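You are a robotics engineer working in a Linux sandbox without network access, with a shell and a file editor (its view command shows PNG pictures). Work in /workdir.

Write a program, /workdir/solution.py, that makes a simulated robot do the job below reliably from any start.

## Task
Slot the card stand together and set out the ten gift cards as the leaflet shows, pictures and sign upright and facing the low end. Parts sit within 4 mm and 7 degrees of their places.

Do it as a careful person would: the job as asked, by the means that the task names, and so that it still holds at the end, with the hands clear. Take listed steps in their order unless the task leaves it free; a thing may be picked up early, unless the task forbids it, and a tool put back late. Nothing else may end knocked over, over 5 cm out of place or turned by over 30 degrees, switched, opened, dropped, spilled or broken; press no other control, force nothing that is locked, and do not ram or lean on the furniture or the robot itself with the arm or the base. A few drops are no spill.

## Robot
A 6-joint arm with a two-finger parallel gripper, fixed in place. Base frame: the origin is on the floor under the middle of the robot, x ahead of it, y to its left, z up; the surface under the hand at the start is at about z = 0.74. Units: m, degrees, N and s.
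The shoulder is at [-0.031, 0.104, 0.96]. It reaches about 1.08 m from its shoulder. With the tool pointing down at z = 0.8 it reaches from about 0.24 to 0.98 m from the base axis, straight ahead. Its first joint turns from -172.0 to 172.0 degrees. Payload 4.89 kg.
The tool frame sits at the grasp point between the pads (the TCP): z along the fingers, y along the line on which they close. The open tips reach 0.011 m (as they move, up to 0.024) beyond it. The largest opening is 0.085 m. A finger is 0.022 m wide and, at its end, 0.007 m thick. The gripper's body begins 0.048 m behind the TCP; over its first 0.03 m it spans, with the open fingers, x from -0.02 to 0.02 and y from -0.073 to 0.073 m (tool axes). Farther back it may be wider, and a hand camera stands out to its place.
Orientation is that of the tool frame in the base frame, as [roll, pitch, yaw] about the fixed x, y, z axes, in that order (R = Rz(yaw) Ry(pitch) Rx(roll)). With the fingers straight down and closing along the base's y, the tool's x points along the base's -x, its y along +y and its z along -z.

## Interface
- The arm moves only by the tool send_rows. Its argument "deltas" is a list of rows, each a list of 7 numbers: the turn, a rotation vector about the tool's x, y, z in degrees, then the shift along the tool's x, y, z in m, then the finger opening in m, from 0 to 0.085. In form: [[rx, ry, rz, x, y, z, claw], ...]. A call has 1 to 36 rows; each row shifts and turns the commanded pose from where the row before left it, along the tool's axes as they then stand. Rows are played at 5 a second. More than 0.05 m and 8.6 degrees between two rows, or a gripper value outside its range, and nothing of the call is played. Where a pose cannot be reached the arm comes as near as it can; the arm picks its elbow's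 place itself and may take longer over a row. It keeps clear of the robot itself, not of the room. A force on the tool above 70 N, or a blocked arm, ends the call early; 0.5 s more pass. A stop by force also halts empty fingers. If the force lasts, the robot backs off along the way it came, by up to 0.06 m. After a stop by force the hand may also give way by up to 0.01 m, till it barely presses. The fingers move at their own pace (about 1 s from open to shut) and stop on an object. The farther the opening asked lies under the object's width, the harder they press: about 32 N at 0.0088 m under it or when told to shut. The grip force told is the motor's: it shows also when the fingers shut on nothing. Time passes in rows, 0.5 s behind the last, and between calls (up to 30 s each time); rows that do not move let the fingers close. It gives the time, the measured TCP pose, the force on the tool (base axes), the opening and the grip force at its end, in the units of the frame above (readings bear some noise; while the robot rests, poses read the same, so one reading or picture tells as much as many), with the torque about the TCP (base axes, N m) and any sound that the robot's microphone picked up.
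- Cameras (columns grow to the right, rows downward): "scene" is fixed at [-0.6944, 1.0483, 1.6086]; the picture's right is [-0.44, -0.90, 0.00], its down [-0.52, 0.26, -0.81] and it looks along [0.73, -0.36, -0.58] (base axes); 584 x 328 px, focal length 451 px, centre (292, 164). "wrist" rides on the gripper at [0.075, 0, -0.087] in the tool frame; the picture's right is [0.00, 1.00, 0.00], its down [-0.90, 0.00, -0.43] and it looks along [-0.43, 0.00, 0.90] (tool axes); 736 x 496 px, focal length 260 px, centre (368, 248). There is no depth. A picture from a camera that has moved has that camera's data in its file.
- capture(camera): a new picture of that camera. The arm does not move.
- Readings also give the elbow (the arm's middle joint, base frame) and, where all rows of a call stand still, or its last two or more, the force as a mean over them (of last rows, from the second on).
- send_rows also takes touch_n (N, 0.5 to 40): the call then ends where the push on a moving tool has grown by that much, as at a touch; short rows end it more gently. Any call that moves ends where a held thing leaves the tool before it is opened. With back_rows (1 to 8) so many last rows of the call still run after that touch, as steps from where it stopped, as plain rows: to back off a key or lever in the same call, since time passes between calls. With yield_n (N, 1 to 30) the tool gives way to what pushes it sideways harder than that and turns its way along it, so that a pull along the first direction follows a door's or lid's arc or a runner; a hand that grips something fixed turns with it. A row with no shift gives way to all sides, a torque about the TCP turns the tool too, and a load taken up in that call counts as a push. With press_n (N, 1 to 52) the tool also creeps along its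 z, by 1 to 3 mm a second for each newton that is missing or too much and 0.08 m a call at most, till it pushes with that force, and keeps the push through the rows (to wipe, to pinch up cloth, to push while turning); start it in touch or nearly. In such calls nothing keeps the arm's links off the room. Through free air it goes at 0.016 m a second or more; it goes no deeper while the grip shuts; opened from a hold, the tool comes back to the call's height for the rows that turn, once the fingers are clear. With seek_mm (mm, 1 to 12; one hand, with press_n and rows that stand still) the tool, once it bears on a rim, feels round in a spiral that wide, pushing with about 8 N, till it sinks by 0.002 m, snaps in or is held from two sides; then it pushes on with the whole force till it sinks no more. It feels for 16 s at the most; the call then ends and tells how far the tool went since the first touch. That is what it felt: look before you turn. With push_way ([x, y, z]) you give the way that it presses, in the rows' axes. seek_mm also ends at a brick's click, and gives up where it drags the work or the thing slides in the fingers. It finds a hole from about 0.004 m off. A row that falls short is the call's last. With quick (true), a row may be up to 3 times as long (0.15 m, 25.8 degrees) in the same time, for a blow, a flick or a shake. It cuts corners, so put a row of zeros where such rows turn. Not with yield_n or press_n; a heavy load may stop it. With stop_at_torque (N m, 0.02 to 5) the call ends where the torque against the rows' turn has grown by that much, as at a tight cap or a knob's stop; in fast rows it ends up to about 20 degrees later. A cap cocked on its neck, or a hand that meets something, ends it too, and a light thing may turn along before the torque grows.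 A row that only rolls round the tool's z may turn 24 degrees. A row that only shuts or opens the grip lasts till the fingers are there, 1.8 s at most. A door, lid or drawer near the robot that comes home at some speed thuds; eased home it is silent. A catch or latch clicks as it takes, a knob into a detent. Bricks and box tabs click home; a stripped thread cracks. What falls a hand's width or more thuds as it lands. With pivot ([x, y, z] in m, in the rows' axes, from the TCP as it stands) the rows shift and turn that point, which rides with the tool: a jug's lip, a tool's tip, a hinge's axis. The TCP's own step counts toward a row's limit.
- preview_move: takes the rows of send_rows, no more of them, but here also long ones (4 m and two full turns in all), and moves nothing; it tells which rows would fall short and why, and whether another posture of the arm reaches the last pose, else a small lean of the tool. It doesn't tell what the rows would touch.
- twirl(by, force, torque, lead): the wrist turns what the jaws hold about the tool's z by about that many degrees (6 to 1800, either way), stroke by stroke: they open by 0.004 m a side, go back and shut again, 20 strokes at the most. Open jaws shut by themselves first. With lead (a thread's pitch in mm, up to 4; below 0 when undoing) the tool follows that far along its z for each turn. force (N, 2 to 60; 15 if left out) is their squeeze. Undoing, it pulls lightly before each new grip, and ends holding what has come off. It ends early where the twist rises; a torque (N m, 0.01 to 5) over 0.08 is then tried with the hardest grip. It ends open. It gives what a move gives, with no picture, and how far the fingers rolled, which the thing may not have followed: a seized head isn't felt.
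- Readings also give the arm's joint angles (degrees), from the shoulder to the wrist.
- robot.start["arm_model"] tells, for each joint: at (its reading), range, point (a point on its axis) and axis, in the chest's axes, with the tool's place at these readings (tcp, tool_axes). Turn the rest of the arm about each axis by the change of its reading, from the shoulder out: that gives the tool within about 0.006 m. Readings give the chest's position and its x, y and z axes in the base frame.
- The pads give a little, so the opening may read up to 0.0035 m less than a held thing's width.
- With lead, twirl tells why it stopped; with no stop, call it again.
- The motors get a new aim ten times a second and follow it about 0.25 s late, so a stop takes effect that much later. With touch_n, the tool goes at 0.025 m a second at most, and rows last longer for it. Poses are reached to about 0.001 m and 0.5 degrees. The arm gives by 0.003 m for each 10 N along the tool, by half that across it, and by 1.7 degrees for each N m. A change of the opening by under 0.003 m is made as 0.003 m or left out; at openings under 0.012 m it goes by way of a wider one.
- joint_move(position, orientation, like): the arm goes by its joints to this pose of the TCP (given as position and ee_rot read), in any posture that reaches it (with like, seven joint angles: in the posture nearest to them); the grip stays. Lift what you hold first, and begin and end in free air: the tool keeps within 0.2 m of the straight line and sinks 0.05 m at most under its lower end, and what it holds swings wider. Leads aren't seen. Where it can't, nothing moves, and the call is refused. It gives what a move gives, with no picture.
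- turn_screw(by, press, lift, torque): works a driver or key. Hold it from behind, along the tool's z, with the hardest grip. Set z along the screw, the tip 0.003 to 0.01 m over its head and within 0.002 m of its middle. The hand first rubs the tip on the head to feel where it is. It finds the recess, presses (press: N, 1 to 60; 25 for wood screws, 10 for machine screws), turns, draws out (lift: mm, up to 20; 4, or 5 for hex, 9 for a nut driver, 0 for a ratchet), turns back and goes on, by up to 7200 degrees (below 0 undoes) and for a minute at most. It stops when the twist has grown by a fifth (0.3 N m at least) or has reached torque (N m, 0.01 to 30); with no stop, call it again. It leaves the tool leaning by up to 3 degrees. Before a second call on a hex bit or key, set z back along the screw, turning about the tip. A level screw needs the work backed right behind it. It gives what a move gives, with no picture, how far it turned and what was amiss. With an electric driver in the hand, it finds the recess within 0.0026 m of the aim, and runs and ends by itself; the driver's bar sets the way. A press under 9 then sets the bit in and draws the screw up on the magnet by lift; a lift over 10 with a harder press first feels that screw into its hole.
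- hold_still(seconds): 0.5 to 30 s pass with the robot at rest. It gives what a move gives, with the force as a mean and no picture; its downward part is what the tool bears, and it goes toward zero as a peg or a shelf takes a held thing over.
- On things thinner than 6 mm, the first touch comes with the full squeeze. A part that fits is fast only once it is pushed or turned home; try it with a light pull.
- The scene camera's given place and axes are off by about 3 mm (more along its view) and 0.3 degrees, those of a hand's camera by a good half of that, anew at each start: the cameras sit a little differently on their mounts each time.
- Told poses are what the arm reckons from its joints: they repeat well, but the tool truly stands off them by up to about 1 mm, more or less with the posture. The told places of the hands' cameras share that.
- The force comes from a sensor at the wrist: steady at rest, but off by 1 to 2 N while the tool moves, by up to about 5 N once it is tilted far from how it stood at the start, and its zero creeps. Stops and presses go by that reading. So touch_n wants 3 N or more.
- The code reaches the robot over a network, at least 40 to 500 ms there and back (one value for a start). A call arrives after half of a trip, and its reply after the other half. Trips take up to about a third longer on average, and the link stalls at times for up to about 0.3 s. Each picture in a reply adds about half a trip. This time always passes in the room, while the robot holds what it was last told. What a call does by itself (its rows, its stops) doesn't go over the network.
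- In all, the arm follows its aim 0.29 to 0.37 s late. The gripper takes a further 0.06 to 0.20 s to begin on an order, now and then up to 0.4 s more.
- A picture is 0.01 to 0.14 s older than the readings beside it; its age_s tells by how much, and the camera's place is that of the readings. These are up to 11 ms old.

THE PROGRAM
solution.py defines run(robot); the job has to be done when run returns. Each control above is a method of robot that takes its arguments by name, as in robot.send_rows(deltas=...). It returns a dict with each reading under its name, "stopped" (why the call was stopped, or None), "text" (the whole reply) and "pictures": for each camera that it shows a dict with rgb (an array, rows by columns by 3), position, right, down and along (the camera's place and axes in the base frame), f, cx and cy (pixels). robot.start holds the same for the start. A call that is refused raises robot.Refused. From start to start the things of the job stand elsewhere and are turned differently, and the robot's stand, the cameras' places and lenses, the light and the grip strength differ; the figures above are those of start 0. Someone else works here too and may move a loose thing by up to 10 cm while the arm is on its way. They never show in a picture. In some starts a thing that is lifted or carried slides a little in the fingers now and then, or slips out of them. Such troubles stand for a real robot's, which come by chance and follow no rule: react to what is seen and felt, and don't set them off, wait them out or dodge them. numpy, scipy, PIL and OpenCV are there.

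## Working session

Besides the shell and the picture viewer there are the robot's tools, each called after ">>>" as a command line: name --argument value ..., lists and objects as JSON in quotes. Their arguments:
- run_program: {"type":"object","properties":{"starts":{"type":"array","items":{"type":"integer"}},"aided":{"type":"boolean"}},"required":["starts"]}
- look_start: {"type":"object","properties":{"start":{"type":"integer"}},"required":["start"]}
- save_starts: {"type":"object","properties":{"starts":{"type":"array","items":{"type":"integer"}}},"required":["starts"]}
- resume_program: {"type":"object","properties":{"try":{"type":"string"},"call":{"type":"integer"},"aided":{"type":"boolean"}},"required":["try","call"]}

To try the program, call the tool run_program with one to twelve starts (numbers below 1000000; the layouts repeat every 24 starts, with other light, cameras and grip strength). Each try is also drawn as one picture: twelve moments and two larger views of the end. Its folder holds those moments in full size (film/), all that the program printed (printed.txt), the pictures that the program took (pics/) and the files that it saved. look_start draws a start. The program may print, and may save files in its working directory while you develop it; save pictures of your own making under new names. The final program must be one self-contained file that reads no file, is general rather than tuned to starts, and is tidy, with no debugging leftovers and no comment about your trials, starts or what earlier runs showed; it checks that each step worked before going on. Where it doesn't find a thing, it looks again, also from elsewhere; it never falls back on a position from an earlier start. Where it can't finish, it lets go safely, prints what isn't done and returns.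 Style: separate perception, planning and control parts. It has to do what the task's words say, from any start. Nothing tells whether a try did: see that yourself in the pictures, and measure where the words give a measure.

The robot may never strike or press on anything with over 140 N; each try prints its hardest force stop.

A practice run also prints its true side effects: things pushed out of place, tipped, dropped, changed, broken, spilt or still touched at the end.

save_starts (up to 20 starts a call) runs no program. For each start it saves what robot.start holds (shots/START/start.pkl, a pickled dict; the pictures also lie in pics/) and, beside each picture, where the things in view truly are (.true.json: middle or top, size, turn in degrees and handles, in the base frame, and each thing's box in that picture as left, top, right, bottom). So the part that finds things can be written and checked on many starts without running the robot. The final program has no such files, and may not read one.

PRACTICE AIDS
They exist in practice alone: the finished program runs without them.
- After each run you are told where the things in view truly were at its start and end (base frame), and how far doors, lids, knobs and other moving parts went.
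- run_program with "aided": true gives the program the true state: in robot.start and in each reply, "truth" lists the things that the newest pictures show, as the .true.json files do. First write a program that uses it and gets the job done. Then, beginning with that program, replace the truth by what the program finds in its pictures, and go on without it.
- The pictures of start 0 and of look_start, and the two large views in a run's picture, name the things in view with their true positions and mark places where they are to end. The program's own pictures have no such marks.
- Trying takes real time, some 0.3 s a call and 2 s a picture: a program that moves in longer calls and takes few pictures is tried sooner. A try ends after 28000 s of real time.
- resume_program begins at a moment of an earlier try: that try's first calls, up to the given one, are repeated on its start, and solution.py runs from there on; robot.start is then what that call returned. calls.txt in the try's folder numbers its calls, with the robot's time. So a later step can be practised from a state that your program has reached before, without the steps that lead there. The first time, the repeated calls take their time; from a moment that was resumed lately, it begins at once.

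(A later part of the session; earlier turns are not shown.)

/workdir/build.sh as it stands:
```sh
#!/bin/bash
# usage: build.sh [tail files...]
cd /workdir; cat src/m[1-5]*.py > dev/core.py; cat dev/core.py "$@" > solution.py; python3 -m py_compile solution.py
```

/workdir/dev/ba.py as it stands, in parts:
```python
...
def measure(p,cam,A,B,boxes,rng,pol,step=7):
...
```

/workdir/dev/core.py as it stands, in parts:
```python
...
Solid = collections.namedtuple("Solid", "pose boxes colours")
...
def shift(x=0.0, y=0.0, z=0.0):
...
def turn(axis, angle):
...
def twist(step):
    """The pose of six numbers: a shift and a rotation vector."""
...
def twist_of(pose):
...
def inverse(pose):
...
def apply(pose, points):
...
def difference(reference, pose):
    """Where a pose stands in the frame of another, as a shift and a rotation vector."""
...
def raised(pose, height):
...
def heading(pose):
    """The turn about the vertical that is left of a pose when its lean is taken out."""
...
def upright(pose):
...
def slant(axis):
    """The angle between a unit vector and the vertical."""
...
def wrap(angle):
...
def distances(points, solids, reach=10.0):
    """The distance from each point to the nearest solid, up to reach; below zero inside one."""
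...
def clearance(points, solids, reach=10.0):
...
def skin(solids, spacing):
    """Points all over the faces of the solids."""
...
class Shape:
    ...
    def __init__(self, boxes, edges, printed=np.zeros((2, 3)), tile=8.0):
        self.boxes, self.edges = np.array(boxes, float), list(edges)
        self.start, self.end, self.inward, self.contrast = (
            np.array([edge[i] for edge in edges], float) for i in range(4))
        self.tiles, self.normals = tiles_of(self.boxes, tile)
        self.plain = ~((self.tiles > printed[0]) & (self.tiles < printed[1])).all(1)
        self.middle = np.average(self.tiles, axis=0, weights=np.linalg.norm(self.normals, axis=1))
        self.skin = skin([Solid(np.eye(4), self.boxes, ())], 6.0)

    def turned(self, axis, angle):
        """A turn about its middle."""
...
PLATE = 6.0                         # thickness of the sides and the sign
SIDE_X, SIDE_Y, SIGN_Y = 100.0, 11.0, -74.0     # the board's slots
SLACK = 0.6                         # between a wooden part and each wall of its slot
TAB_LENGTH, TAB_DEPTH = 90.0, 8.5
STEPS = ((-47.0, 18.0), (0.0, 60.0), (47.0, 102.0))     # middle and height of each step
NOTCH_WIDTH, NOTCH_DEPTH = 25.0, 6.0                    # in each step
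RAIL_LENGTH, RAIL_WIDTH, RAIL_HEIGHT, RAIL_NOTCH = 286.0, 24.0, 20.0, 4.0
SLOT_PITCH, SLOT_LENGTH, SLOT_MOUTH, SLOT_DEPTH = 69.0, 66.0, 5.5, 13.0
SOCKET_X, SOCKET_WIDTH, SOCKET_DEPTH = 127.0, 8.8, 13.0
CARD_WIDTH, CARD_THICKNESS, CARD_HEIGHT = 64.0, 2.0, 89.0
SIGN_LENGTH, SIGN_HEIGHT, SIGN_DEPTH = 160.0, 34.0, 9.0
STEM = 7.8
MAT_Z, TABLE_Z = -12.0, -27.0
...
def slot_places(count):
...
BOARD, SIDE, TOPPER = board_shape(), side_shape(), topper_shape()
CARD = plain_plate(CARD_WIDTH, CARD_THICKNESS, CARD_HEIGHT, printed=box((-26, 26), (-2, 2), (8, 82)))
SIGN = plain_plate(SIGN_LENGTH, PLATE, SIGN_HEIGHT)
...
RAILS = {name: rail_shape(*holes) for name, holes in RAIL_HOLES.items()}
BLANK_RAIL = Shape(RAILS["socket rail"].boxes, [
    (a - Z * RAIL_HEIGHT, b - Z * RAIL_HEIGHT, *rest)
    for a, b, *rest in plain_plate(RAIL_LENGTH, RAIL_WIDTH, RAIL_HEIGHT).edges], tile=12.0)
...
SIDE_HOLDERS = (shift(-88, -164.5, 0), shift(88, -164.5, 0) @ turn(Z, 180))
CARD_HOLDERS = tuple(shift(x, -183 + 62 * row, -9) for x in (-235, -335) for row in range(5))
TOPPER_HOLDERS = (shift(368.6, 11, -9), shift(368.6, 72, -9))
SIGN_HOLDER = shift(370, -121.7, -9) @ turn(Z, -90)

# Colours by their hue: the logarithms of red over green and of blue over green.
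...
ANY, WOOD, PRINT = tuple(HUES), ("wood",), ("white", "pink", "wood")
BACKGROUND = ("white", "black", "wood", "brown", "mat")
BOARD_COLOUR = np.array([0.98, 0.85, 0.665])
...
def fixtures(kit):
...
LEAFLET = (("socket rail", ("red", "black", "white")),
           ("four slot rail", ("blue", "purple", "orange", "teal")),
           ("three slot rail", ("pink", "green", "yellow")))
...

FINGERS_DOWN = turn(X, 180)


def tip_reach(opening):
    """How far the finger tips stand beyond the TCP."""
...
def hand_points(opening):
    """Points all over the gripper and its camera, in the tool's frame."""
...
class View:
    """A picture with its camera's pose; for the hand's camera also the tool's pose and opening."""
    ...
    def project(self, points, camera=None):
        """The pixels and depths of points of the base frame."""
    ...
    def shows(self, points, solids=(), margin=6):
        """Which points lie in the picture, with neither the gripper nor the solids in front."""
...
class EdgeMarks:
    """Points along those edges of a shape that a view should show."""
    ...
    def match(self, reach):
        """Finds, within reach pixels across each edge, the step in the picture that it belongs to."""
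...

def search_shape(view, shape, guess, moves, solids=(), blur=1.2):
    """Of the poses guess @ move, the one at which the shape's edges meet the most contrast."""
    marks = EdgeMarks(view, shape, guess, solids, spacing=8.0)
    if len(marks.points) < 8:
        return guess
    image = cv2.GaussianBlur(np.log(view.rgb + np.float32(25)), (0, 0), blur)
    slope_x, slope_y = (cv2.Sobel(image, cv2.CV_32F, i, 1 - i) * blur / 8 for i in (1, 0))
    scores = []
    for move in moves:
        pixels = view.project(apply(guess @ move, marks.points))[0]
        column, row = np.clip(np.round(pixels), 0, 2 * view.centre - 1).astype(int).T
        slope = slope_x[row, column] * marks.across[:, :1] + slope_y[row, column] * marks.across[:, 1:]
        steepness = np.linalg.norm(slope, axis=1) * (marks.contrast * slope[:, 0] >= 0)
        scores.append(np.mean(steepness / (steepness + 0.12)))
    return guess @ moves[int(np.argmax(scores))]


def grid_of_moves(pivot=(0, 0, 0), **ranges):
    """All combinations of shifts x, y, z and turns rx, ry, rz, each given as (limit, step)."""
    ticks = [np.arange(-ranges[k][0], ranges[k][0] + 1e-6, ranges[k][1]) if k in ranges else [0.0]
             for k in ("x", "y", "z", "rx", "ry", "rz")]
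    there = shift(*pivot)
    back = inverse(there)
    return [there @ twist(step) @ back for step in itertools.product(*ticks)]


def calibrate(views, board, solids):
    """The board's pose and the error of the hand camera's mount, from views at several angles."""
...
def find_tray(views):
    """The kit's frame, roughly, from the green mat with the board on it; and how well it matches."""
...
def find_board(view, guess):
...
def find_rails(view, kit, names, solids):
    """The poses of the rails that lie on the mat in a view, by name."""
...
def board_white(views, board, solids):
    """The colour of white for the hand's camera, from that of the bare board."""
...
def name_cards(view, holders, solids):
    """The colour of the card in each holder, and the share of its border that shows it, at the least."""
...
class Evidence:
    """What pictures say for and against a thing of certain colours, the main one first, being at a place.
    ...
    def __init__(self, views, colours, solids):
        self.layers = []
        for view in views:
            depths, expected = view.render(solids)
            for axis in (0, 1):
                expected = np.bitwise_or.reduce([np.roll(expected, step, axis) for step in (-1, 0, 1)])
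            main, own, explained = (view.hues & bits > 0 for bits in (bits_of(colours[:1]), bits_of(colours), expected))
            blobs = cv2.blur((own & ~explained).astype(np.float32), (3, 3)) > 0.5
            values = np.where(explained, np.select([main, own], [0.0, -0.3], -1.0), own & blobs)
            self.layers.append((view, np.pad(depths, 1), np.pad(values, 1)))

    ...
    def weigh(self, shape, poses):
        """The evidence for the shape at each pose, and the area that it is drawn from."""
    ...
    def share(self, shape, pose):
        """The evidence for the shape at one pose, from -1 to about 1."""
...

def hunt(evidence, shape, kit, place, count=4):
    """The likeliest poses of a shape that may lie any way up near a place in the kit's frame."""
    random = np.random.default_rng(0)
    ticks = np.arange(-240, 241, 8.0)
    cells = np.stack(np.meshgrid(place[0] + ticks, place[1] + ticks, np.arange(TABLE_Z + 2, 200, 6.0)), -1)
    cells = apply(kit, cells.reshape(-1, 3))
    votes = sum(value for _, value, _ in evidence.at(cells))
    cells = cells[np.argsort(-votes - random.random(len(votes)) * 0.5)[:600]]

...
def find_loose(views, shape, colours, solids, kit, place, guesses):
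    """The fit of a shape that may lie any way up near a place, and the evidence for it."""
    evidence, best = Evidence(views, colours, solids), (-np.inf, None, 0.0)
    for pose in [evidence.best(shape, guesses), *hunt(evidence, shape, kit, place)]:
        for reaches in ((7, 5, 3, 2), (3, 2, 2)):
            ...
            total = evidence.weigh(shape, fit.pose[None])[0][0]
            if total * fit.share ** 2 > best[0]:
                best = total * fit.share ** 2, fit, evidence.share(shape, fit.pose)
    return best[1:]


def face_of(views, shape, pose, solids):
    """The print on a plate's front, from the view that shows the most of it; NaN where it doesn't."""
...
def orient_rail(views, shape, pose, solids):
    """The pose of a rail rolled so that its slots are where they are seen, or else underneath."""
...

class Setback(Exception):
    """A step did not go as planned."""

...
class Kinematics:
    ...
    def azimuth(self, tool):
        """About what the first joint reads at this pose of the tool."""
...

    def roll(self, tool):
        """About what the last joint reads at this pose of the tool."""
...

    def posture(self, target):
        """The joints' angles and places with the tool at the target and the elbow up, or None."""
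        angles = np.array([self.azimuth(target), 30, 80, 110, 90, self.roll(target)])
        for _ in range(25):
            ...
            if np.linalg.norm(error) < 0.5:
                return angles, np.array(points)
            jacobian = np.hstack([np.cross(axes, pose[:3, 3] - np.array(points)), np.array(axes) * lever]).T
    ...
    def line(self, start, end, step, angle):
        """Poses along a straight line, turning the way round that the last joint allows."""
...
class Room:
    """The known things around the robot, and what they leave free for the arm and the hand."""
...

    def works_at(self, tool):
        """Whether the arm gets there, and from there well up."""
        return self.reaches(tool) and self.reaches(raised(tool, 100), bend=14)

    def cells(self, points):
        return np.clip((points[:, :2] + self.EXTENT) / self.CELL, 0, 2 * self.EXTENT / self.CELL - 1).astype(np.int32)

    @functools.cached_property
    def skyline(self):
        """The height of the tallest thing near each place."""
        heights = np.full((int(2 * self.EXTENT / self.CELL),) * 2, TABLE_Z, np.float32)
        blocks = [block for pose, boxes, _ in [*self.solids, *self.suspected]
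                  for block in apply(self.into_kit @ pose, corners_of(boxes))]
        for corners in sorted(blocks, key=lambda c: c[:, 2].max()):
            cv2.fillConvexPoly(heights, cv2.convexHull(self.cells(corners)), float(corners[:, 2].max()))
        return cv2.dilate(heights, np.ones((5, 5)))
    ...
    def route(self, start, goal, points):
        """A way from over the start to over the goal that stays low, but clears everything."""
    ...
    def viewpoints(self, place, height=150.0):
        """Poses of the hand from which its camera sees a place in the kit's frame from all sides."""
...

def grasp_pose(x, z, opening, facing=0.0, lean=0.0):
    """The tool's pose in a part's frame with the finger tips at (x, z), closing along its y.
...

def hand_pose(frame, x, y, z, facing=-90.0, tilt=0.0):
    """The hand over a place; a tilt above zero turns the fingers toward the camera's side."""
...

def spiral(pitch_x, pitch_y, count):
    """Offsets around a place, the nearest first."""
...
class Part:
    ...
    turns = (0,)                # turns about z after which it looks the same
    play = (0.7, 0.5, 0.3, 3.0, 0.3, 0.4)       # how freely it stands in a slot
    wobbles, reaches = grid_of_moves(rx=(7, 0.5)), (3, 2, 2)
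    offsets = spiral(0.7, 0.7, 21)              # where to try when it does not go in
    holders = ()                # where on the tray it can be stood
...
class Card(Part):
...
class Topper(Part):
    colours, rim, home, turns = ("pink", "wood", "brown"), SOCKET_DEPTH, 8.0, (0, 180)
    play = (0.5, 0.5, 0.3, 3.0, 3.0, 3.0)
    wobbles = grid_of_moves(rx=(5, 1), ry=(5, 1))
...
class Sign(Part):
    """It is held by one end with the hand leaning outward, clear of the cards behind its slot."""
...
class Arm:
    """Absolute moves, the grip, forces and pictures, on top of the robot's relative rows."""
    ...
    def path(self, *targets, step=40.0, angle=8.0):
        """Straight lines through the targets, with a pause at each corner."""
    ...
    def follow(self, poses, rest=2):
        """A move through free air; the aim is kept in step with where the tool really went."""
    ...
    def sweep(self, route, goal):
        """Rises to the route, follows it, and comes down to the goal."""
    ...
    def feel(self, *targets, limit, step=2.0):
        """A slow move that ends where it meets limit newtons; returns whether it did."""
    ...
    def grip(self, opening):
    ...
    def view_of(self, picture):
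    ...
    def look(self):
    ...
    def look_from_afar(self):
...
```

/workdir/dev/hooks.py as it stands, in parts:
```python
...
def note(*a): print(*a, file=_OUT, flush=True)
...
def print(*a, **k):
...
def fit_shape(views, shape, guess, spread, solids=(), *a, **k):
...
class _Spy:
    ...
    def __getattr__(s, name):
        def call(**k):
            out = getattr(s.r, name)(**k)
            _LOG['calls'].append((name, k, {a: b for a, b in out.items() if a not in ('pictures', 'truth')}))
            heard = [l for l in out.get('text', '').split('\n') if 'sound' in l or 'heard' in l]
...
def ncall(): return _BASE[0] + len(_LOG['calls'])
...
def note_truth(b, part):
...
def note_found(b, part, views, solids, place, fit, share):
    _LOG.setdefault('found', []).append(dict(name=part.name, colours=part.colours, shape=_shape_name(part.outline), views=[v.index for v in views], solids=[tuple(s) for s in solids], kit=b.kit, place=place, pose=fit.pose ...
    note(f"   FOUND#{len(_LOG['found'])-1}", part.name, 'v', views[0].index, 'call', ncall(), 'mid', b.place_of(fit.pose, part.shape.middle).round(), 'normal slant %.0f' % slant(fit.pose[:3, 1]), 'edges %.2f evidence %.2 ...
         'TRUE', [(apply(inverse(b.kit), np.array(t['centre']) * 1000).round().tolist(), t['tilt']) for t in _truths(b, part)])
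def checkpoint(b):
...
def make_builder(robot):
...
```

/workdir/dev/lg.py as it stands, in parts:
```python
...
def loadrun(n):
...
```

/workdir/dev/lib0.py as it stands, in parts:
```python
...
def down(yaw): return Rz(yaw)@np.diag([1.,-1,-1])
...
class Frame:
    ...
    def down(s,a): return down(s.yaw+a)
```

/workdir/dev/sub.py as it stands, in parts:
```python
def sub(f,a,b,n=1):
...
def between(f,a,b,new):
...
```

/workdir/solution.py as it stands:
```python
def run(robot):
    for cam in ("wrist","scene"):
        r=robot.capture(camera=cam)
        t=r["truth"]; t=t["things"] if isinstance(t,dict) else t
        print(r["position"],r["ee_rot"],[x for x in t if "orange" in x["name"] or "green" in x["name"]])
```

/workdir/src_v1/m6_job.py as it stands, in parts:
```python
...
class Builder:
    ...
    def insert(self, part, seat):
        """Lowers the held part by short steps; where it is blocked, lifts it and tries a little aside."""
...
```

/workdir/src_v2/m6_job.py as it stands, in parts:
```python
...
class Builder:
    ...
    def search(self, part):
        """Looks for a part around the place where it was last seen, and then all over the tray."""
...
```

```bash
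cd /workdir && cat > dev/miss.py <<'E'
import re,glob,sys
for d in sorted(glob.glob(f'/workdir/runs/{int(sys.argv[1]):03d}_*')):
    L=open(d+'/notes.txt').read().split('\n'); cur=None; out=[]; tb=[]
    for l in L:
        if l.startswith('== '):
            if len(out)>1 and 'rail' not in cur: print(d[-2:],cur,' '.join(out[:9]),'| truth',tb[:2])
            cur=l[3:].split(' call')[0]; out=[]; tb=[]
        m=re.match(r'\s+feel \d+ \[(.*?)\] -> \[(.*?)\]',l)
        if m: b=[float(x) for x in m[2].split()]; out.append(f'({b[0]:.1f},{b[1]:.1f}):{b[2]:.1f}')
        m=re.search(r'truth-belief \[(.*?)\]',l)
        if m: tb.append(' '.join(m[1].split()))
E
python3 dev/miss.py 19
```

```text
t0 white card (-0.1,-0.3):12.8 (0.3,-7.6):12.7 (0.1,-0.4):13.0 (-1.5,0.1):-0.0 | truth ['0.26 -1.4 -1.23', '0.39 -0.64 -0.18']
t1 right side (-0.4,0.1):6.5 (0.3,-7.2):8.4 (0.0,0.3):-0.4 | truth ['0.41 0.52 0.55', '0.2 0.84 -0.13']
t1 black card (-0.4,0.6):13.8 (-0.1,-7.2):13.6 (0.0,-0.2):12.8 (-0.7,-0.2):12.3 (-0.5,-1.3):12.2 (-0.0,0.9):12.3 (0.2,0.1):12.0 (-1.5,-0.9):11.9 (-0.8,1.0):12.1 | truth ['2.51 1.68 3.11', '0.84 0.38 -0.58']
t1 white card (0.1,0.1):12.4 (-0.4,-7.6):12.9 (-0.3,-0.1):12.3 (-1.1,0.3):-0.1 | truth ['0.04 -1.06 0.01', '-0.69 -0.85 -0.02']
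t1 teal card (-0.2,0.6):8.9 (0.4,-8.2):22.0 (-0.6,-0.2):-0.2 | truth ['-1.39 -1.15 -0.15', '-0.44 0.1 -6.81']
t2 yellow card (0.0,0.1):18.1 (-0.0,-7.3):18.7 (-0.2,0.1):12.3 (-1.1,-0.1):0.1 | truth ['0.74 -0.72 -6.3', '0.99 0.11 -5.93']
t4 orange card (0.2,0.6):14.1 (-0.1,-7.3):13.9 (0.8,0.2):12.9 (-0.9,0.6):0.1 | truth ['0.87 -0.18 -0.82', '0.91 0.37 -0.1']
t4 yellow card (0.7,-0.0):16.0 (-0.4,-7.1):16.0 (0.5,0.6):13.0 (-0.7,0.4):-0.1 | truth ['0.93 -0.66 -3.45', '0.47 -0.03 -3.64']
t5 white card (0.3,-0.1):12.4 (0.6,-7.3):12.7 (-0.4,0.1):-0.1 | truth ['1.12 -1.83 -0.46', '0.92 0.01 0.13']
t5 yellow card (-0.4,0.2):15.8 (-0.1,-7.2):15.8 (-0.6,0.0):13.2 (-0.8,0.3):0.0 | truth ['1.25 -2.09 -3.08', '1.06 -0.66 -2.21']
t6 white card (-0.1,0.1):12.6 (0.3,-7.5):12.8 (-0.4,-0.1):12.7 (-1.6,0.1):-0.1 | truth ['2.72 -1.59 -1.19', '2.63 -0.33 -0.66']
t6 yellow card (0.7,0.2):15.7 (0.1,-7.7):15.8 (0.5,-0.0):12.8 (-1.5,0.2):0.0 | truth ['2.81 -2.73 -4.32', '2.23 -0.53 -4.55']
t8 orange card (-0.7,-0.1):13.1 (-0.3,-6.9):13.2 (0.6,0.4):12.9 (-0.8,0.3):13.1 (0.3,-0.5):13.2 (0.9,1.6):13.3 (0.8,0.0):13.4 (-0.2,-0.9):13.5 (-0.8,1.7):13.7 | truth ['-0.47 -0.97 -2.5']
t9 orange card (0.4,0.8):16.8 (-0.1,-7.1):17.2 (-0.2,0.3):-0.1 | truth ['0.49 1.08 -2.38', '0.02 1.08 -2.42']
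t9 sign (0.2,0.2):9.2 (0.3,-7.4):9.9 (0.8,0.7):-0.2 | truth ['-2.42 -2.51 0.8', '-2.87 1.27 -6.72']
```

```bash
cd /workdir/dev && cat > t_meas2.py <<'E'
from lg import *
import re,time
def cases(runs,shapes):
    for run in runs:
        L,V=loadrun(run); D=glob.glob('/workdir/runs/%03d_start%s'%tuple(map(int,run.split('.'))))[0]
        K=list(L['checkpoints'].values())[0]['kit']
        last=None; off=[]
        # general offset of the truth from rails on the mat/seated
        lines=open(D+'/notes.txt').read().split('\n')
        for i,l in enumerate(lines):
            m=re.search(r'fit#(\d+)',l)
            if m: last=int(m[1])
            m=re.match(r'\s+recognise (.*?) edges',l)
            if m:
                f=L['fits'][last]; v=V[f['views'][0]]; name=m[1]
                if f['shape'] not in shapes: continue
                t=v.truth; t=t['things'] if isinstance(t,dict) else t
                key={'card':name.split()[0],'butterfly':'butterfly','side':'side'}.get(name.split()[-1],name)
                ts=[x for x in t if key in x['name']]
                if not ts: continue
                ts.sort(key=lambda x:np.linalg.norm(np.array(x['centre'])*1000-f['pose'][:3,3]))
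                yield run,name,last,f,v,ts[0],K
if __name__=='__main__':
  runs=['19.%d'%s for s in (0,1,4,5,6,9)]
  import collections
  res=collections.defaultdict(list)
  for run,name,n,f,v,t,K in cases(runs,(sys.argv[1],)):
    sh=globals()[sys.argv[1]]
    part=Card(name.split()[0],[],None) if sh is CARD else Sign('s',sh,None) if sh is SIGN else Topper('t',sh,None)
    so=[Solid(s[0],s[1],BACKGROUND if len(s[2])==len(ANY) and i==5 else s[2]) for i,s in enumerate(f['solids'])]
    g=upright(f['guess']); released=f['spread'][2]>1
    if not released:
        hs=[K@h for h in part.holders]; h=min(hs,key=lambda h:np.linalg.norm(h[:3,3]-g[:3,3]))
        if np.linalg.norm(h[:3,3]-g[:3,3])>4: continue
        g=h
    t0=time.time()
    fit,ev=measure(v,sh,part.colours,g,part.play,part.wobbles,so,part.reaches)
    bx=sh.boxes; mid=(bx[:,0].min(0)+bx[:,1].max(0))/2
    d=g[:3,:3].T@(np.array(t['centre'])*1000-apply(fit.pose,mid)); d0=g[:3,:3].T@(np.array(t['centre'])*1000-apply(f['pose'],mid))
    row=(*d,slant(fit.pose[:3,2])-t['tilt'],fit.share,ev,*d0,time.time()-t0)
    res[run,released].append(row)
    if fit.share<0.6 or abs(row[3])>1.6 or '-v' in sys.argv: print(run,name,n,'rel' if released else 'pick',np.array(row[:6]),t['tilt'])
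  for k,r in res.items():
    r=np.array(r); print(k,len(r),'mean',r.mean(0)[:6],'sd',r.std(0)[:4],'old',r.mean(0)[6:9],r.std(0)[6:9],'t %.1f'%r[:,-1].mean())
E
cd /workdir && python3 - <<'E'
import sys; sys.path.insert(0,'dev')
from sub import *
between(3,'def search_shape','def grid_of_moves','''def edge_contrast(view, shape, guess, moves, solids=(), blur=1.2):
    """How much contrast the shape's edges meet at each of the poses guess @ move."""
    marks = EdgeMarks(view, shape, guess, solids, spacing=8.0)
    if len(marks.points) < 8:
        return np.zeros(len(moves))
    image = cv2.GaussianBlur(np.log(view.rgb + np.float32(25)), (0, 0), blur)
    slope_x, slope_y = (cv2.Sobel(image, cv2.CV_32F, i, 1 - i) * blur / 8 for i in (1, 0))
    scores = []
    for move in moves:
        pixels = view.project(apply(guess @ move, marks.points))[0]
        column, row = np.clip(np.round(pixels), 0, 2 * view.centre - 1).astype(int).T
        slope = slope_x[row, column] * marks.across[:, :1] + slope_y[row, column] * marks.across[:, 1:]
        steepness = np.linalg.norm(slope, axis=1) * (marks.contrast * slope[:, 0] >= 0)
        scores.append(np.mean(steepness / (steepness + 0.12)))
    return np.array(scores)


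def search_shape(view, shape, guess, moves, solids=(), blur=1.2):
    return guess @ moves[edge_contrast(view, shape, guess, moves, solids, blur).argmax()]


''')
sub(3,'''def hunt(evidence''','''def measure(view, shape, colours, guess, spread, wobbles, solids, reaches):
    """The fit of a shape that stands at about the guess, give or take one of the wobbles; and the evidence for it."""
    evidence, starts = Evidence([view], colours, solids), np.array([guess @ wobble for wobble in wobbles])
    weights = evidence.weigh(shape, starts)[0]
    merits = weights / max(np.abs(weights).max(), 200.0) + 2 * edge_contrast(view, shape, guess, wobbles, solids)
    fits = [fit_shape([view], shape, starts[i], spread, solids, reaches) for i in np.argsort(-merits)[:6]]
    shares = [evidence.share(shape, fit.pose) for fit in fits]
    return max(zip(fits, shares), key=lambda found: found[0].share + found[1])


def hunt(evidence''')
sub(3,'np.select([main, own], [0.0, -0.3], -1.0)','np.select([main, own], [0.15, -0.3], -1.0)')
sub(4,'play = (0.7, 0.5, 0.3, 3.0, 0.3, 0.4)       #','play = (0.7, 0.5, 0.3, 1.0, 0.3, 0.4)       #')
sub(4,'wobbles, reaches = grid_of_moves(rx=(7, 0.5)), (3, 2, 2)','wobbles, reaches = grid_of_moves(rx=(7, 0.7)), (3, 2, 2)')
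sub(4,'play = (0.5, 0.5, 0.3, 3.0, 3.0, 3.0)','play = (0.5, 0.5, 0.3, 1.0, 1.0, 3.0)')
E
./build.sh src/m6_job.py dev/hooks.py; cd dev; python3 t_meas2.py CARD
```

```text
19.0 black card 44 rel [ 0.67  2.63 -1.62 -1.19  0.6   0.24] 2
19.4 black card 47 rel [ 0.89  2.49 -0.71 -2.68  0.61  0.24] 4
19.5 black card 50 pick [-1.    0.18  0.07 -1.91  0.77  0.85] 6
19.5 black card 53 rel [ 0.38  1.93 -0.95 -3.67  0.45  0.26] 4
19.6 black card 64 rel [ 0.97  0.53 -1.56 -1.68  0.76  0.17] 2
('19.0', False) 7 mean [-0.73 -0.91 -0.77 -0.06  0.85  1.05] sd [0.26 0.51 0.25 0.13] old [-0.37 -1.45 -0.79] [0.33 0.44 0.25] t 0.4
('19.0', True) 6 mean [-0.58 -0.   -1.54 -0.26  0.87  0.83] sd [0.6  1.2  0.08 0.44] old [-0.52 -0.5  -1.08] [0.31 0.57 0.73] t 0.3
('19.1', False) 15 mean [-0.67 -0.27  0.47 -0.28  0.87  0.99] sd [0.47 0.46 0.31 0.48] old [-0.66 -0.49  0.14] [0.48 0.79 0.84] t 0.4
('19.1', True) 14 mean [-0.31 -0.29  0.36 -0.02  0.87  0.88] sd [0.72 0.4  0.59 0.46] old [-0.51 -0.28 -0.4 ] [1.   0.54 1.7 ] t 0.3
('19.4', False) 13 mean [ 0.33  0.67 -0.04  0.09  0.84  0.97] sd [0.43 0.31 0.12 0.32] old [ 0.56  0.29 -0.03] [0.34 0.52 0.48] t 0.4
('19.4', True) 18 mean [ 0.29  0.6  -0.41 -0.1   0.85  0.92] sd [0.29 0.52 0.23 0.66] old [ 0.21  0.48 -1.02] [0.3  0.85 1.68] t 0.3
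('19.5', False) 13 mean [ 0.08 -0.61  0.11 -0.53  0.86  0.99] sd [0.55 0.49 0.33 0.53] old [ 0.33 -1.37  0.19] [0.71 1.08 0.5 ] t 0.4
('19.5', True) 23 mean [-0.06 -0.49 -0.03 -0.18  0.88  0.89] sd [0.37 0.64 0.56 0.82] old [-0.11 -0.47 -1.19] [0.45 1.34 1.64] t 0.3
('19.6', False) 11 mean [ 1.95 -0.2  -0.84 -0.39  0.87  1.04] sd [0.36 0.39 0.23 0.38] old [ 2.08 -0.56 -0.64] [0.56 0.81 0.6 ] t 0.4
('19.6', True) 18 mean [ 1.63 -0.42 -1.03 -0.15  0.87  0.88] sd [0.33 0.49 0.57 0.53] old [ 1.62 -0.56 -2.55] [0.55 1.44 1.47] t 0.3
('19.9', False) 10 mean [-0.42  1.45  0.61 -0.01  0.88  1.  ] sd [0.39 0.47 0.14 0.28] old [-0.3   1.24  0.6 ] [0.41 0.73 0.13] t 0.4
('19.9', True) 13 mean [0.04 1.04 0.58 0.13 0.84 0.84] sd [0.43 0.46 0.57 0.4 ] old [ 0.03  1.01 -0.53] [0.35 0.81 1.63] t 0.3
```

```bash
cd /workdir && python3 - <<'E'
import sys; sys.path.insert(0,'dev')
from sub import *
sub(2,'BACKGROUND = ("white", "black", "wood", "brown", "mat")','BACKGROUND = ("white", "wood", "brown", "mat")')
E
sed -i 's/BACKGROUND if len(s\[2\])==len(ANY) and i==5 else s\[2\]/BACKGROUND if i==5 else s[2]/' dev/t_meas2.py
./build.sh src/m6_job.py dev/hooks.py; cd dev; python3 t_meas2.py CARD -v | grep black;  python3 t_meas2.py SIGN -v | grep -v mean;  python3 t_meas2.py TOPPER -v | grep -v mean
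```

```text
19.0 black card 41 pick [-1.28  0.03 -0.75 -0.28  0.75  0.9 ] 4
19.0 black card 44 rel [-0.86 -0.82 -1.78  1.35  0.6   0.68] 2
19.1 black card 39 pick [-1.52  0.51  0.47 -0.86  0.68  0.84] 5
19.1 black card 42 rel [ 1.84  0.77 -0.23 -1.41  0.68  0.81] 2
19.4 black card 44 pick [-0.97  1.04  0.13 -0.27  0.67  0.86] 5
19.4 black card 47 rel [ 0.89  2.49 -0.71 -2.68  0.61  0.75] 4
19.5 black card 50 pick [-1.    0.18  0.07 -1.91  0.77  0.85] 6
19.5 black card 53 rel [-0.92  0.47 -0.61 -1.61  0.84  0.48] 4
19.6 black card 61 pick [ 1.1   0.75 -0.74 -1.52  0.73  1.12] 6
19.6 black card 64 rel [ 0.97  0.53 -1.56 -1.68  0.76  0.67] 2
19.9 black card 39 pick [-0.94  2.45  0.69 -0.69  0.77  1.06] 4
19.9 black card 42 rel [-0.66 -0.08  0.42  0.85  0.64  0.79] 4
19.0 sign 78 pick [-0.2   2.62 -0.25 -7.61  0.68  0.62] 10
19.1 sign 118 pick [ 0.29 -0.84  0.29  1.03  0.6   0.75] 0
19.1 sign 121 rel [-0.8  -1.05  0.34  1.79  0.93  0.65] 0
19.1 sign 126 rel [-0.7  -0.73  0.36  0.57  0.95  0.64] 0
19.4 sign 131 pick [-0.23  0.07 -0.05  3.19  0.76  0.74] 0
19.4 sign 134 rel [ 0.   -0.16  0.25  1.34  0.89  0.65] 0
19.5 sign 161 pick [-0.4  -0.51  0.16  2.33  0.61  0.75] 0
19.5 sign 163 pick [-0.81 -0.53  0.23  0.4   0.7   0.75] 0
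19.5 sign 165 pick [-0.42 -0.58  0.15  2.48  0.63  0.75] 0
19.5 sign 168 rel [-1.2  -0.53  0.38  0.8   0.8   0.68] 0
19.6 sign 155 pick [ 0.54  1.67 -0.4   1.34  0.74  0.72] 0
19.6 sign 158 rel [1.32 0.04 0.1  0.71 0.96 0.77] 0
19.9 sign 109 pick [-1.18  0.26  0.75  0.21  0.66  0.73] 0
19.9 sign 111 pick [-1.1   0.32  0.73  0.94  0.84  0.86] 0
19.9 sign 114 rel [-0.36  1.76  0.9   2.04  0.96  0.62] 0
```

```bash
cd /workdir && python3 - <<'E'
import sys; sys.path.insert(0,'dev')
from sub import *
# ---- kinematics: exact roll near the joint's end
between(4,'    def roll(self, tool):','    def posture(self, target):','''    def rough_roll(self, tool):
        return wrap(self.azimuth(tool) + 180 - heading(tool @ FINGERS_DOWN))

    def roll(self, tool):
        """What the last joint reads at this pose of the tool; exactly so where it is near its end."""
        rough = self.rough_roll(tool)
        posture = self.posture(tool) if abs(rough) > 140 else None
        return rough if posture is None else posture[0][5]

''')
sub(4,'110, 90, self.roll(target)])','110, 90, self.rough_roll(target)])')
sub(4,'                return angles, np.array(points)','                return np.r_[angles[:5], wrap(angles[5])], np.array(points)')
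between(4,'    def works_at(self, tool):','    def cells(self','''    def works_at(self, tool):
        """Whether the arm gets there, and from there well up."""
        return self.reaches(tool) and self.reaches(raised(tool, 100), bend=14)

    def leads_to(self, tool, opening, margin):
        """Whether the hand is clear on its way from above, in along its fingers, and straight up again."""
        outside = tool @ shift(z=-HOVER)
        way = [tool, tool @ shift(z=-HOVER / 3), outside, *(raised(outside, height) for height in (25, 60, 100))]
        return all(self.fits(pose, opening, margin) for pose in way)

    def lets_rise(self, points):
        """Whether there is nothing over the points."""
        return all(clearance(points + Z * height, self.solids, 1.0) > -1.5 for height in range(6, 150, 12))

''')
sub(4,'''class Setback(Exception):''','''HOVER = 35.0        # how far the fingers come in along their length


class Setback(Exception):''')
between(4,'def grasp_pose(','def hand_pose','''Grasp = collections.namedtuple("Grasp", "tool width")       # the tool's pose in a part's frame


def grasp_at(x, z, width, facing=0.0, lean=0.0, frame=np.eye(4)):
    """The grasp with the finger tips at (x, z) of a frame on the part, closing along its y.

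    facing 0 puts the camera toward +x, 180 toward -x; lean tips the hand toward +x.
    """
    return Grasp(frame @ shift(x, 0, z) @ turn(Y, lean) @ turn(Z, facing) @ FINGERS_DOWN @ shift(z=-tip_reach(width)), width)


''')
between(4,'def spiral(',None,'''def spiral(pitch_x, pitch_y, count, stretch=1.0):
    """Offsets around a place, the nearest first; they spread that much farther along x."""
    cells = sorted(itertools.product(range(-8, 9), repeat=2), key=lambda c: np.hypot(c[0] / stretch, c[1]))
    return [(i * pitch_x, j * pitch_y) for i, j in cells[:count]]


class Part:
    """A piece of the kit.  Its origin lies where it is set in."""

    colours = WOOD              # by which it is known, the main one first
    printed = False             # whether its front and its top are told by a print
    turns = (0,)                # turns about z after which it looks the same
    play = (0.7, 0.5, 0.3, 1.0, 0.3, 0.4)       # how freely it stands in a slot
    wobbles, reaches = [np.eye(4)], (3, 2, 2)
    aside = 80.0                # how far beside the grasp it is looked at, so that its face shows
    gaps = (12.0, 9.0, 5.0, 3.0)    # room left beside it for each finger, the most first
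    release = 4.0               # how far each finger backs off to let go
    sag = 20.0                  # how much lower it may hang after a slide in the fingers
    rim = holder_rim = TAB_DEPTH    # height over its seat, and over a holder, at which it begins to go in
    tilt = 0.0                  # it goes in with its top leaning toward the low end by this much
    setback = 0.0               # and first comes down this far behind its seat
    press, squaring = 4.0, 4.0  # newtons with which it is pushed home, and flat onto the rim
    home = 1.5                  # it can't be blocked at less than this over its seat
    offsets = spiral(0.8, 0.7, 33, 2.5)         # where to try when it does not go in
    holders = ()                # where on the tray it can be stood
    stands = ()                 # the turns about y at which it stands on an edge

    def __init__(self, name, shape, pose, bearers=(), place=None):
        self.name, self.shape, self.pose, self.bearers, self.place = name, shape, pose, bearers, place
        self.outline, self.face = shape, None       # by which it is found, and its print as first seen
        self.done, self.oriented, self.tries = False, True, 0
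        self.last_seen, self.suspected = None, []   # once lost: where to look, and poses that it may have

    def solid(self):
        return Solid(self.pose, self.shape.boxes, self.colours)

    def obstacle(self):
        return self.solid()

    def seat(self):
        bearer = self.bearers[0].pose
        return shift(*apply(bearer, self.place[:3, 3])) @ turn(Z, heading(bearer @ self.place))

    def entering(self, seat, x=0.0, y=0.0, z=0.0):
        """Its pose on the way in, at an offset from the seat."""
        return seat @ shift(x, y, z) @ turn(X, self.tilt)

    def orient(self, views, pose, solids):
        """Its pose from that of its outline, and whether it is certain which way round it is."""
        return orient(views, self.shape, pose, self.face, solids) if self.face is not None else (pose, True)

    def misplacement(self, seat):
        return min((difference(seat, self.pose @ turn(Z, angle)) for angle in self.turns),
                   key=lambda error: np.linalg.norm(error[3:]))

    def sits_in(self, seat):
        return self.pose is not None and np.all(np.abs(self.misplacement(seat)) < self.tolerance)

    def pinches(self):
        """Grasps by which it can be taken off a bare top."""
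        return []


class Side(Part):
    colours, aside, sag, press, squaring = ("brown", "wood", "orange"), 60.0, 22.0, 8.0, 14.0
    tolerance = (2.5, 2.5, 1.8, 4.0, 1.2, 2.0)
    holders, stands = SIDE_HOLDERS, (0, 90)

    def grasps(self):
        return [grasp_at(10, 36, PLATE, facing) for facing in (180, 0)]

    def pinches(self):
        height = STEPS[1][1] - NOTCH_DEPTH + TAB_DEPTH
        return flat_pinches(shift(z=height / 2 - TAB_DEPTH), height, [0.0])


class Rail(Part):
    """It goes in tilted: its front edge finds the steps' notches, and the hand clears the rail above."""

    colours, turns, play, reaches = ("wood", "brown"), (0, 180), (2.0, 2.0, 1.5, 0.5, 0.6, 1.0), (5, 3, 2, 2)
    aside, gaps, release = 0.0, (7.0, 4.0, 2.0, 1.2), 2.5
    rim, tilt, setback = NOTCH_DEPTH + RAIL_NOTCH, 8.0, 2.2
    offsets = (0.0, -0.7, 0.7, -1.4, 1.4, -0.35, 0.35, -1.05, 1.05, -2.1, 2.1, -2.8, 2.8, 0.0, -0.7, 0.7)
    tolerance = (3.0, 2.8, 1.9, 3.0, 0.65, 1.0)
    HOLDS = (0, 20, -20, 40, -40, 60, -60, 80, -80)

    def __init__(self, *details):
        super().__init__(*details)
        self.outline = BLANK_RAIL

    def orient(self, views, pose, solids):
        return orient_rail(views, self.shape, pose, solids), True

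    def seat(self):
        return self.bearers[0].pose @ self.place

    def entering(self, seat, x=0.0, y=0.0, z=0.0):
        ceiling = RAIL_NOTCH - RAIL_HEIGHT
        rise = RAIL_WIDTH / 2 * np.sin(np.radians(self.tilt))
        return seat @ shift(x, y, z + ceiling + rise) @ turn(X, self.tilt) @ shift(z=-ceiling)

    def grasps(self):
        return [grasp_at(x, -depth, RAIL_WIDTH, facing) for x in self.HOLDS
                for depth in (12, 9, 7, 5.5) for facing in (0, 180)]

    def pinches(self):
        sections = (RAIL_WIDTH, RAIL_HEIGHT), (RAIL_HEIGHT, RAIL_WIDTH)
        return [grasp_at(x, height / 2 - depth, width, facing, lean, shift(*self.shape.middle) @ turn(X, 90 * roll))
                for lean in (0, 25, -25) for x in self.HOLDS for depth in (13, 9, 6.5) for facing in (0, 180)
                for roll, (width, height) in enumerate(sections * 2)]


class Card(Part):
    printed, wobbles, gaps = True, grid_of_moves(rx=(7, 0.7)), (14.0, 9.0, 6.0, 4.0)
    rim, holder_rim, tilt, home = SLOT_DEPTH, HOLDER_DEPTH, -1.7, 6.5
    offsets = spiral(1.2, 1.5, 25, 3.0)
    tolerance = (2.8, 2.8, 2.8, 6.9, 2.5, 3.0)
    holders, stands = CARD_HOLDERS, (0, 90, -90, 180)

    def __init__(self, colour, *details):
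        super().__init__(f"{colour} card", CARD, None, *details)
        self.colours = {"black": ("black", "white"), "white": ("white", "pink")}.get(colour, (colour,))

    def solid(self):
        return Solid(self.pose, self.shape.boxes, self.colours + PRINT)

    def obstacle(self):
        """A touch merely tips a card upright in its seat."""
        return self.solid()._replace(pose=upright(self.pose)) if self.done else self.solid()

    def grasps(self):
        return [grasp_at(0, CARD_HEIGHT - depth, CARD_THICKNESS, facing, lean) for lean in (0, 15, 25, 35, 45)
                for facing in (0, 180) for depth in (22, 18, 15, 12)]


class Topper(Part):
    colours, turns = ("pink", "wood", "brown"), (0, 180)
    play, wobbles = (0.5, 0.5, 0.3, 1.0, 1.0, 3.0), grid_of_moves(rx=(5, 1), ry=(5, 1))
    rim, holder_rim, home, offsets = SOCKET_DEPTH, SOCKET_DEPTH, 8.0, spiral(0.7, 0.7, 45)
    tolerance = (2.0, 2.0, 2.8, 6.5, 6.5, 6.9)
    holders = TOPPER_HOLDERS

    def grasps(self):
        """By the wings; or, when it lies flat, across the stem."""
        wings = [grasp_at(0, 65, PLATE, facing, lean) for lean in (0, 15, 25) for facing in (0, 180)]
        return wings + [grasp_at(side * lift, z, STEM, facing, side * lean, turn(Z, 90))
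                        for lean, lift in ((45, 4.8), (55, 3.3), (38, 5.6)) for z in (34, 26)
                        for side in (1, -1) for facing in (0, 180)]


class Sign(Part):
    """It is held by one end with the hand leaning outward, clear of the cards behind its slot."""

    colours, printed, wobbles = ("brown", "white", "wood", "orange"), True, grid_of_moves(rx=(12, 1.5))
    release, sag, rim, holder_rim, tilt = 3.0, 30.0, SIGN_DEPTH, HOLDER_DEPTH, 3.0
    press, squaring, home = 6.0, 8.0, 2.5
    tolerance = (2.5, 2.5, 2.2, 6.9, 1.2, 2.0)
    holders, stands = (SIGN_HOLDER,), (0, 90, -90, 180)

    def grasps(self):
        return [grasp_at(end * x, z, PLATE, facing if end > 0 else 180 - facing, end * lean)
                for x, z, lean in ((66, 20, 55), (70, 24, 50), (74, 24, 55)) for end in (1, -1) for facing in (180, 0)]

    def pinches(self):
        return flat_pinches(shift(z=SIGN_HEIGHT / 2), SIGN_HEIGHT, [0.0, 30.0, -30.0, 55.0, -55.0])


def flat_pinches(middle, width, places):
    """Grasps across a wooden plate that lies on either face."""
    return [grasp_at(x, 1.0 - PLATE / 2, width, facing, 0.0, middle @ turn(X, angle))
            for x in places for angle in (90, -90) for facing in (0, 180)]


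# How to take a part: its pose, the tool's pose and opening as the fingers close, and the grasp that results.
Pick = collections.namedtuple("Pick", "start tool opening grasp")


def plan_pick(room, part, start, grasp, margin):
    """The pick by this grasp, if it is in reach and clear of all else."""
    tool = start @ grasp.tool
    if slant(-tool[:3, 2]) < 62:
        for opening in (min(grasp.width + 2 * gap, 85.0) for gap in part.gaps):
            if room.leads_to(tool, opening, margin):
                return Pick(start, tool, opening, grasp) if room.works_at(tool) else None
    return None


def can_release(room, part, tool, grasp, margin):
    return (room.fits(tool, grasp.width, margin) and room.leads_to(tool, grasp.width + 2 * part.release, margin)
            and room.works_at(tool))


def plan_transfer(room, part, start, seat, margin):
    """The first pick after which the part can be set into the seat."""
    for grasp in part.grasps():
        if can_release(room, part, part.entering(seat, y=part.setback / 2) @ grasp.tool, grasp, margin):
            for angle in part.turns:
                pick = plan_pick(room, part, start @ turn(Z, angle), grasp, margin)
                if pick:
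                    return pick
    return None


def plan_move(room, part, start, stopovers):
    """The pick that takes the part to its seat, or to a stopover where the grasp can be changed; and that stopover."""
    if slant(start[:3, 2]) > 13 and not room.lets_rise(apply(start, part.shape.skin)):
        return None
    for margin in (1.5, 0.3):
        pick = plan_transfer(room, part, start, part.seat(), margin)
        if pick:
            return pick, None
        for stopover in stopovers:
            pick = plan_transfer(room, part, start, stopover, margin)
            if pick and plan_transfer(room, part, stopover, part.seat(), margin + 1):
                return pick, stopover
    return None


# ======================================================================================
# Planning: getting hold of a part that has fallen
# ======================================================================================

# Where on the tray a plate can be stood on its edge between loose fingers.
STANDING_PLACES = ((250, -60, MAT_Z), (230, 20, MAT_Z), (0, 0, 0), (0, -124, MAT_Z), (-88, -124, MAT_Z),
                   (190, -130, MAT_Z), (-164, -120, MAT_Z))
LOOSE = 12.0        # the opening in which it stands then

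# A plate on its edge: its pose, and the grasps through which the loose fingers swing.
Stand = collections.namedtuple("Stand", "pose swing")


def lean_of(grasp):
    """From which direction in a plate's plane the hand comes: 0 from its top, 90 from its +x."""
    return np.degrees(np.arctan2(-grasp.tool[0, 2], -grasp.tool[2, 2]))


def facing_of(grasp):
    return 0 if grasp.tool[1, 1] < 0 else 180


def deep_grasp(shape, lean, facing):
    """A plate's grasp from a direction, as near its middle as the fingers are long."""
    x, _, z = apply(turn(Y, -lean), shape.skin - shape.middle).T
    tips = shape.middle + turn(Y, lean)[:3, 2] * max(0.0, z[np.abs(x) < 30].max() - 42)
    return grasp_at(tips[0], tips[2], shape.thickness, facing, lean)


def plan_stand(room, part, angle, grasp, lean):
    """Where to stand the held plate, turned by angle about its y, and swing the hand on to the lean."""
    shape, first = part.shape, lean_of(grasp)
    swing = [deep_grasp(shape, step, facing_of(grasp)) for step in np.linspace(first, first + wrap(lean - first), 7)]
    turned = turn(Y, angle) @ shift(*-shape.middle)
    turned = raised(turned, -apply(turned, shape.skin)[:, 2].min())
    for place, yaw in itertools.product(STANDING_PLACES, (0, 180, 90, -90)):
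        pose = room.kit @ shift(*place) @ turn(Z, yaw) @ turned
        tools = [pose @ step.tool for step in (grasp, *swing[::3])]
        if (clearance(apply(raised(pose, 9), shape.skin), room.solids) > 8 and room.lets_rise(apply(pose, shape.skin))
                and all(room.fits(raised(tool, height), LOOSE, 5) for tool in tools for height in (0, 30))
                and all(room.works_at(tool) and abs(room.kinematics.roll(tool)) < 150 for tool in tools)):
            return Stand(pose, swing)
    return None


def plan_righting(room, part, grasp, holders):
    """The stands by which a held plate is turned upright, a quarter turn at a time, and the holder that then takes it."""
    last = deep_grasp(part.shape, 0.0, facing_of(grasp))
    holder = next((holder for holder in holders if can_release(room, part, part.entering(holder) @ last.tool, last, 2.0)), None)

    def stands_from(held, left):
        for angle in sorted(part.stands, key=abs):
            if abs(wrap(lean_of(held) + angle)) < 61 and abs(angle) <= left:
                onward = [0.0] if angle == 0 else [-angle + way * step for step in (45, 35, 55) for way in (1, -1)
                                                   if abs(wrap(angle - way * 90)) < abs(angle)]
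                for lean in onward:
                    stand = plan_stand(room, part, angle, held, lean)
                    rest = [] if angle == 0 else stand and stands_from(stand.swing[-1], abs(angle) - 90)
                    if stand and rest is not None:
                        return [stand, *rest]
        return None

    stands = stands_from(grasp, 180) if holder is not None else None
    return stands and (stands, holder)


@functools.lru_cache(maxsize=None)
def edge_picks(shape, face):
    """Picks of a plate by its faces at any edge, in its own frame, the surest first.

    Where there is little room under the edge, the hand comes at an angle from over the given face:
    the lower finger gets under the edge, and the plate swings into line as it is lifted.
    """
    low, high = shape.skin.min(0), shape.skin.max(0)
    grid = np.array(list(itertools.product(np.arange(low[0] + 0.5, high[0]), [0.0], np.arange(low[2] + 0.5, high[2]))))
    body = [Solid(np.eye(4), shape.boxes, ())]
    grid, picks = grid[distances(grid, body) <= 0], []
    for lean in range(-180, 180, 45):
        x, _, z = apply(turn(Y, -lean), grid).T
        for across in np.arange(-12, 13) * 7.0 + x[z.argmax()] * (lean % 90 > 0):
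            band = np.abs(x - across) < 11
            for angle, depth, gap in ((0, 26, 7), (0, 15, 4), (0, 10, 2.5), (15, 18, 4), (15, 11, 2.5), (30, 14, 3),
                                      (30, 9, 2), (38, 11, 2.5), (38, 7.5, 1.5), (46, 10, 2.5), (46, 6.5, 1.5), (54, 6, 1.5)):
                edge = z[band].max(initial=-np.inf) + 0.5
                area = (band & (z > edge - depth)).sum()
                if area > max(6 * depth, 70):
                    span = depth * np.tan(np.radians(angle))
                    opening = span + shape.thickness / np.cos(np.radians(angle)) + 2 * gap
                    rim = turn(Y, lean) @ shift(across, 0, edge)
                    tipped = rim @ turn(X, -face * angle) @ shift(y=face * span / 2)
                    merit = np.sqrt(area) - angle / 8 - abs(lean) / 60 - abs(across - x.mean()) / 25
                    picks += [(merit, Pick(np.eye(4), grasp_at(0, -depth, opening, facing, 0, tipped).tool, opening,
                                           grasp_at(0, -depth - span / 4, shape.thickness, facing, 0, rim)))
                              for facing in (0, 180)]
    return [pick for _, pick in sorted(picks, key=lambda entry: -entry[0])]


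def picks_by_an_edge(room, part, pose):
    """Those picks by an edge that are open to the hand with the plate at this pose."""
    picks = edge_picks(part.shape, 1 if pose[2, 1] > 0 else -1)
    tools = pose @ np.array([pick.tool for pick in picks])
    probes = np.array([[(x, side * (pick.opening / 2 + y), z, 1) for side in (1, -1) for x, y, z in HAND_CORNERS] for pick in picks])
    probes = (probes @ np.swapaxes(tools, 1, 2))[..., :3]
    room_left = distances(probes.reshape(-1, 3), room.solids, 3.0).reshape(len(picks), -1).min(1)
    body = Room(room.kinematics, room.kit, [Solid(pose, part.shape.boxes, ())], [])
    for margin in (2.0, 0.3):
        for pick, tool, left in zip(picks, tools, room_left):
            if (left > margin and slant(-tool[:3, 2]) < 76 and room.leads_to(tool, pick.opening, margin)
                    and body.leads_to(tool, pick.opening, 0.5) and room.works_at(tool)
                    and room.lets_rise(apply(tool, hand_points(pick.opening)[::7]))):
                yield pick._replace(start=pose, tool=tool)


def plan_retrieval(room, part, pose, holders):
    """How to take a fallen plate by an edge and stand it in a holder: the pick, the stands and the holder."""
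    if not part.stands or not room.lets_rise(apply(pose, part.shape.skin)):
        return None
    tried = collections.Counter()
    for pick in picks_by_an_edge(room, part, pose):
        way = round(lean_of(pick.grasp)), facing_of(pick.grasp)
        tried[way] += 1
        righting = tried[way] <= 2 and plan_righting(room, part, pick.grasp, holders)
        if righting:
            return pick, *righting
    return None


def resting_poses(room, part, grasp):
    """Poses in which a pinched part can be laid on the holders; a rail leaning so that it rolls toward upright."""
    level = FINGERS_DOWN @ inverse(grasp.tool)
    level = turn(Y, np.degrees(np.arctan(level[2, 0] / level[0, 0]))) @ level
    for (x, y, yaw), half_turn in itertools.product(RESTS, (0, 180)):
        pose = turn(Z, half_turn) @ level
        if isinstance(part, Rail) and pose[2, 2] < 0.5:
            if pose[1, 2] < -0.5:
                continue
            pose = turn(X, 50 if pose[2, 2] > -0.5 else 58) @ pose
        points = apply(pose, part.shape.skin)
        lowest = points[points[:, 2] < points[:, 2].min() + 0.1].mean(0)
        yield room.kit @ shift(x, y) @ turn(Z, yaw) @ shift(0, 8.0 * (np.abs(pose[2, :3]).max() < 0.95), 0) @ shift(*-lowest) @ pose


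def plan_rest(room, part, holders):
    """How to pinch a fallen part and lay it where it can be taken properly: the pick, and its pose there."""
    if room.lets_rise(apply(part.pose, part.shape.skin)):
        for margin, grasp in itertools.product((1.5, 0.3), part.pinches()):
            upward = slant(-(part.pose @ grasp.tool)[:3, 2]) < 50
            pick = upward and plan_pick(room, part, part.pose, grasp, min(margin, 0.3) if part.stands else margin)
            for pose in resting_poses(room, part, grasp) if pick else ():
                if (room.lets_rise(apply(pose, part.shape.skin)) and can_release(room, part, pose @ grasp.tool, grasp, 0.3)
                        and (not part.stands or plan_retrieval(room, part, pose, holders))):
                    return pick, pose
    return None


''')
sub(2,'''        self.skin = skin([Solid(np.eye(4), self.boxes, ())], 6.0)
''','''        self.skin = skin([Solid(np.eye(4), self.boxes, ())], 6.0)
        self.thickness = np.ptp(self.skin[:, 1])
''')
sub(2,'''CARD_HOLDERS = tuple(shift(x, -183 + 62 * row, -9) for x in (-235, -335) for row in range(5))
TOPPER_HOLDERS = (shift(368.6, 11, -9), shift(368.6, 72, -9))
SIGN_HOLDER = shift(370, -121.7, -9) @ turn(Z, -90)
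''','''HOLDER_DEPTH = 9.0
CARD_HOLDERS = tuple(shift(x, -183 + 62 * row, -HOLDER_DEPTH) for x in (-235, -335) for row in range(5))
TOPPER_HOLDERS = (shift(368.6, 11, -HOLDER_DEPTH), shift(368.6, 72, -HOLDER_DEPTH))
SIGN_HOLDER = shift(370, -121.7, -HOLDER_DEPTH) @ turn(Z, -90)
# Where a part can be laid level across empty holders or on the board, as x, y and the turn about z.
RESTS = ((0, -164.5, 0), (-235, -90, 90), (-235, -28, 90), (0, -70, 0), (-105, 0, 90), (105, 0, 90), (0, -164.5, 180))
''')
sub(2,'''FINGERS_DOWN = turn(X, 180)
''','''FINGERS_DOWN = turn(X, 180)
# What stands out farthest on a finger's side of the hand, with y counted from the pad's face.
HAND_CORNERS = ((-11, 7.5, 23), (11, 7.5, 23), (-11, 0, 23), (11, 0, 23), (0, 14, 17), (0, 30, -27), (0, 52, -65))
''')
E
cat > src/m6_job.py <<'E'
# ======================================================================================
# The job
# ======================================================================================

class Workplace:
    """What is known of the kit, and moves of the hand that keep clear of it."""

    def __init__(self, robot):
        self.arm = Arm(robot)
        self.first_views = [View(robot.start["pictures"]["scene"]), self.arm.view_of(robot.start["pictures"]["wrist"])]
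        self.kit, self.board, self.parts = None, None, []
        self.held, self.grip = None, None       # the part in the hand, and its pose in the tool's frame

    def list_parts(self):
        """The parts in the leaflet's order, each with its seat."""
        sides = [Side(f"{name} side", SIDE, self.kit @ holder, [self.board], shift(x, SIDE_Y) @ turn(Z, 90))
                 for name, holder, x in zip(("left", "right"), SIDE_HOLDERS, (-SIDE_X, SIDE_X))]
        rails, cards = [], []
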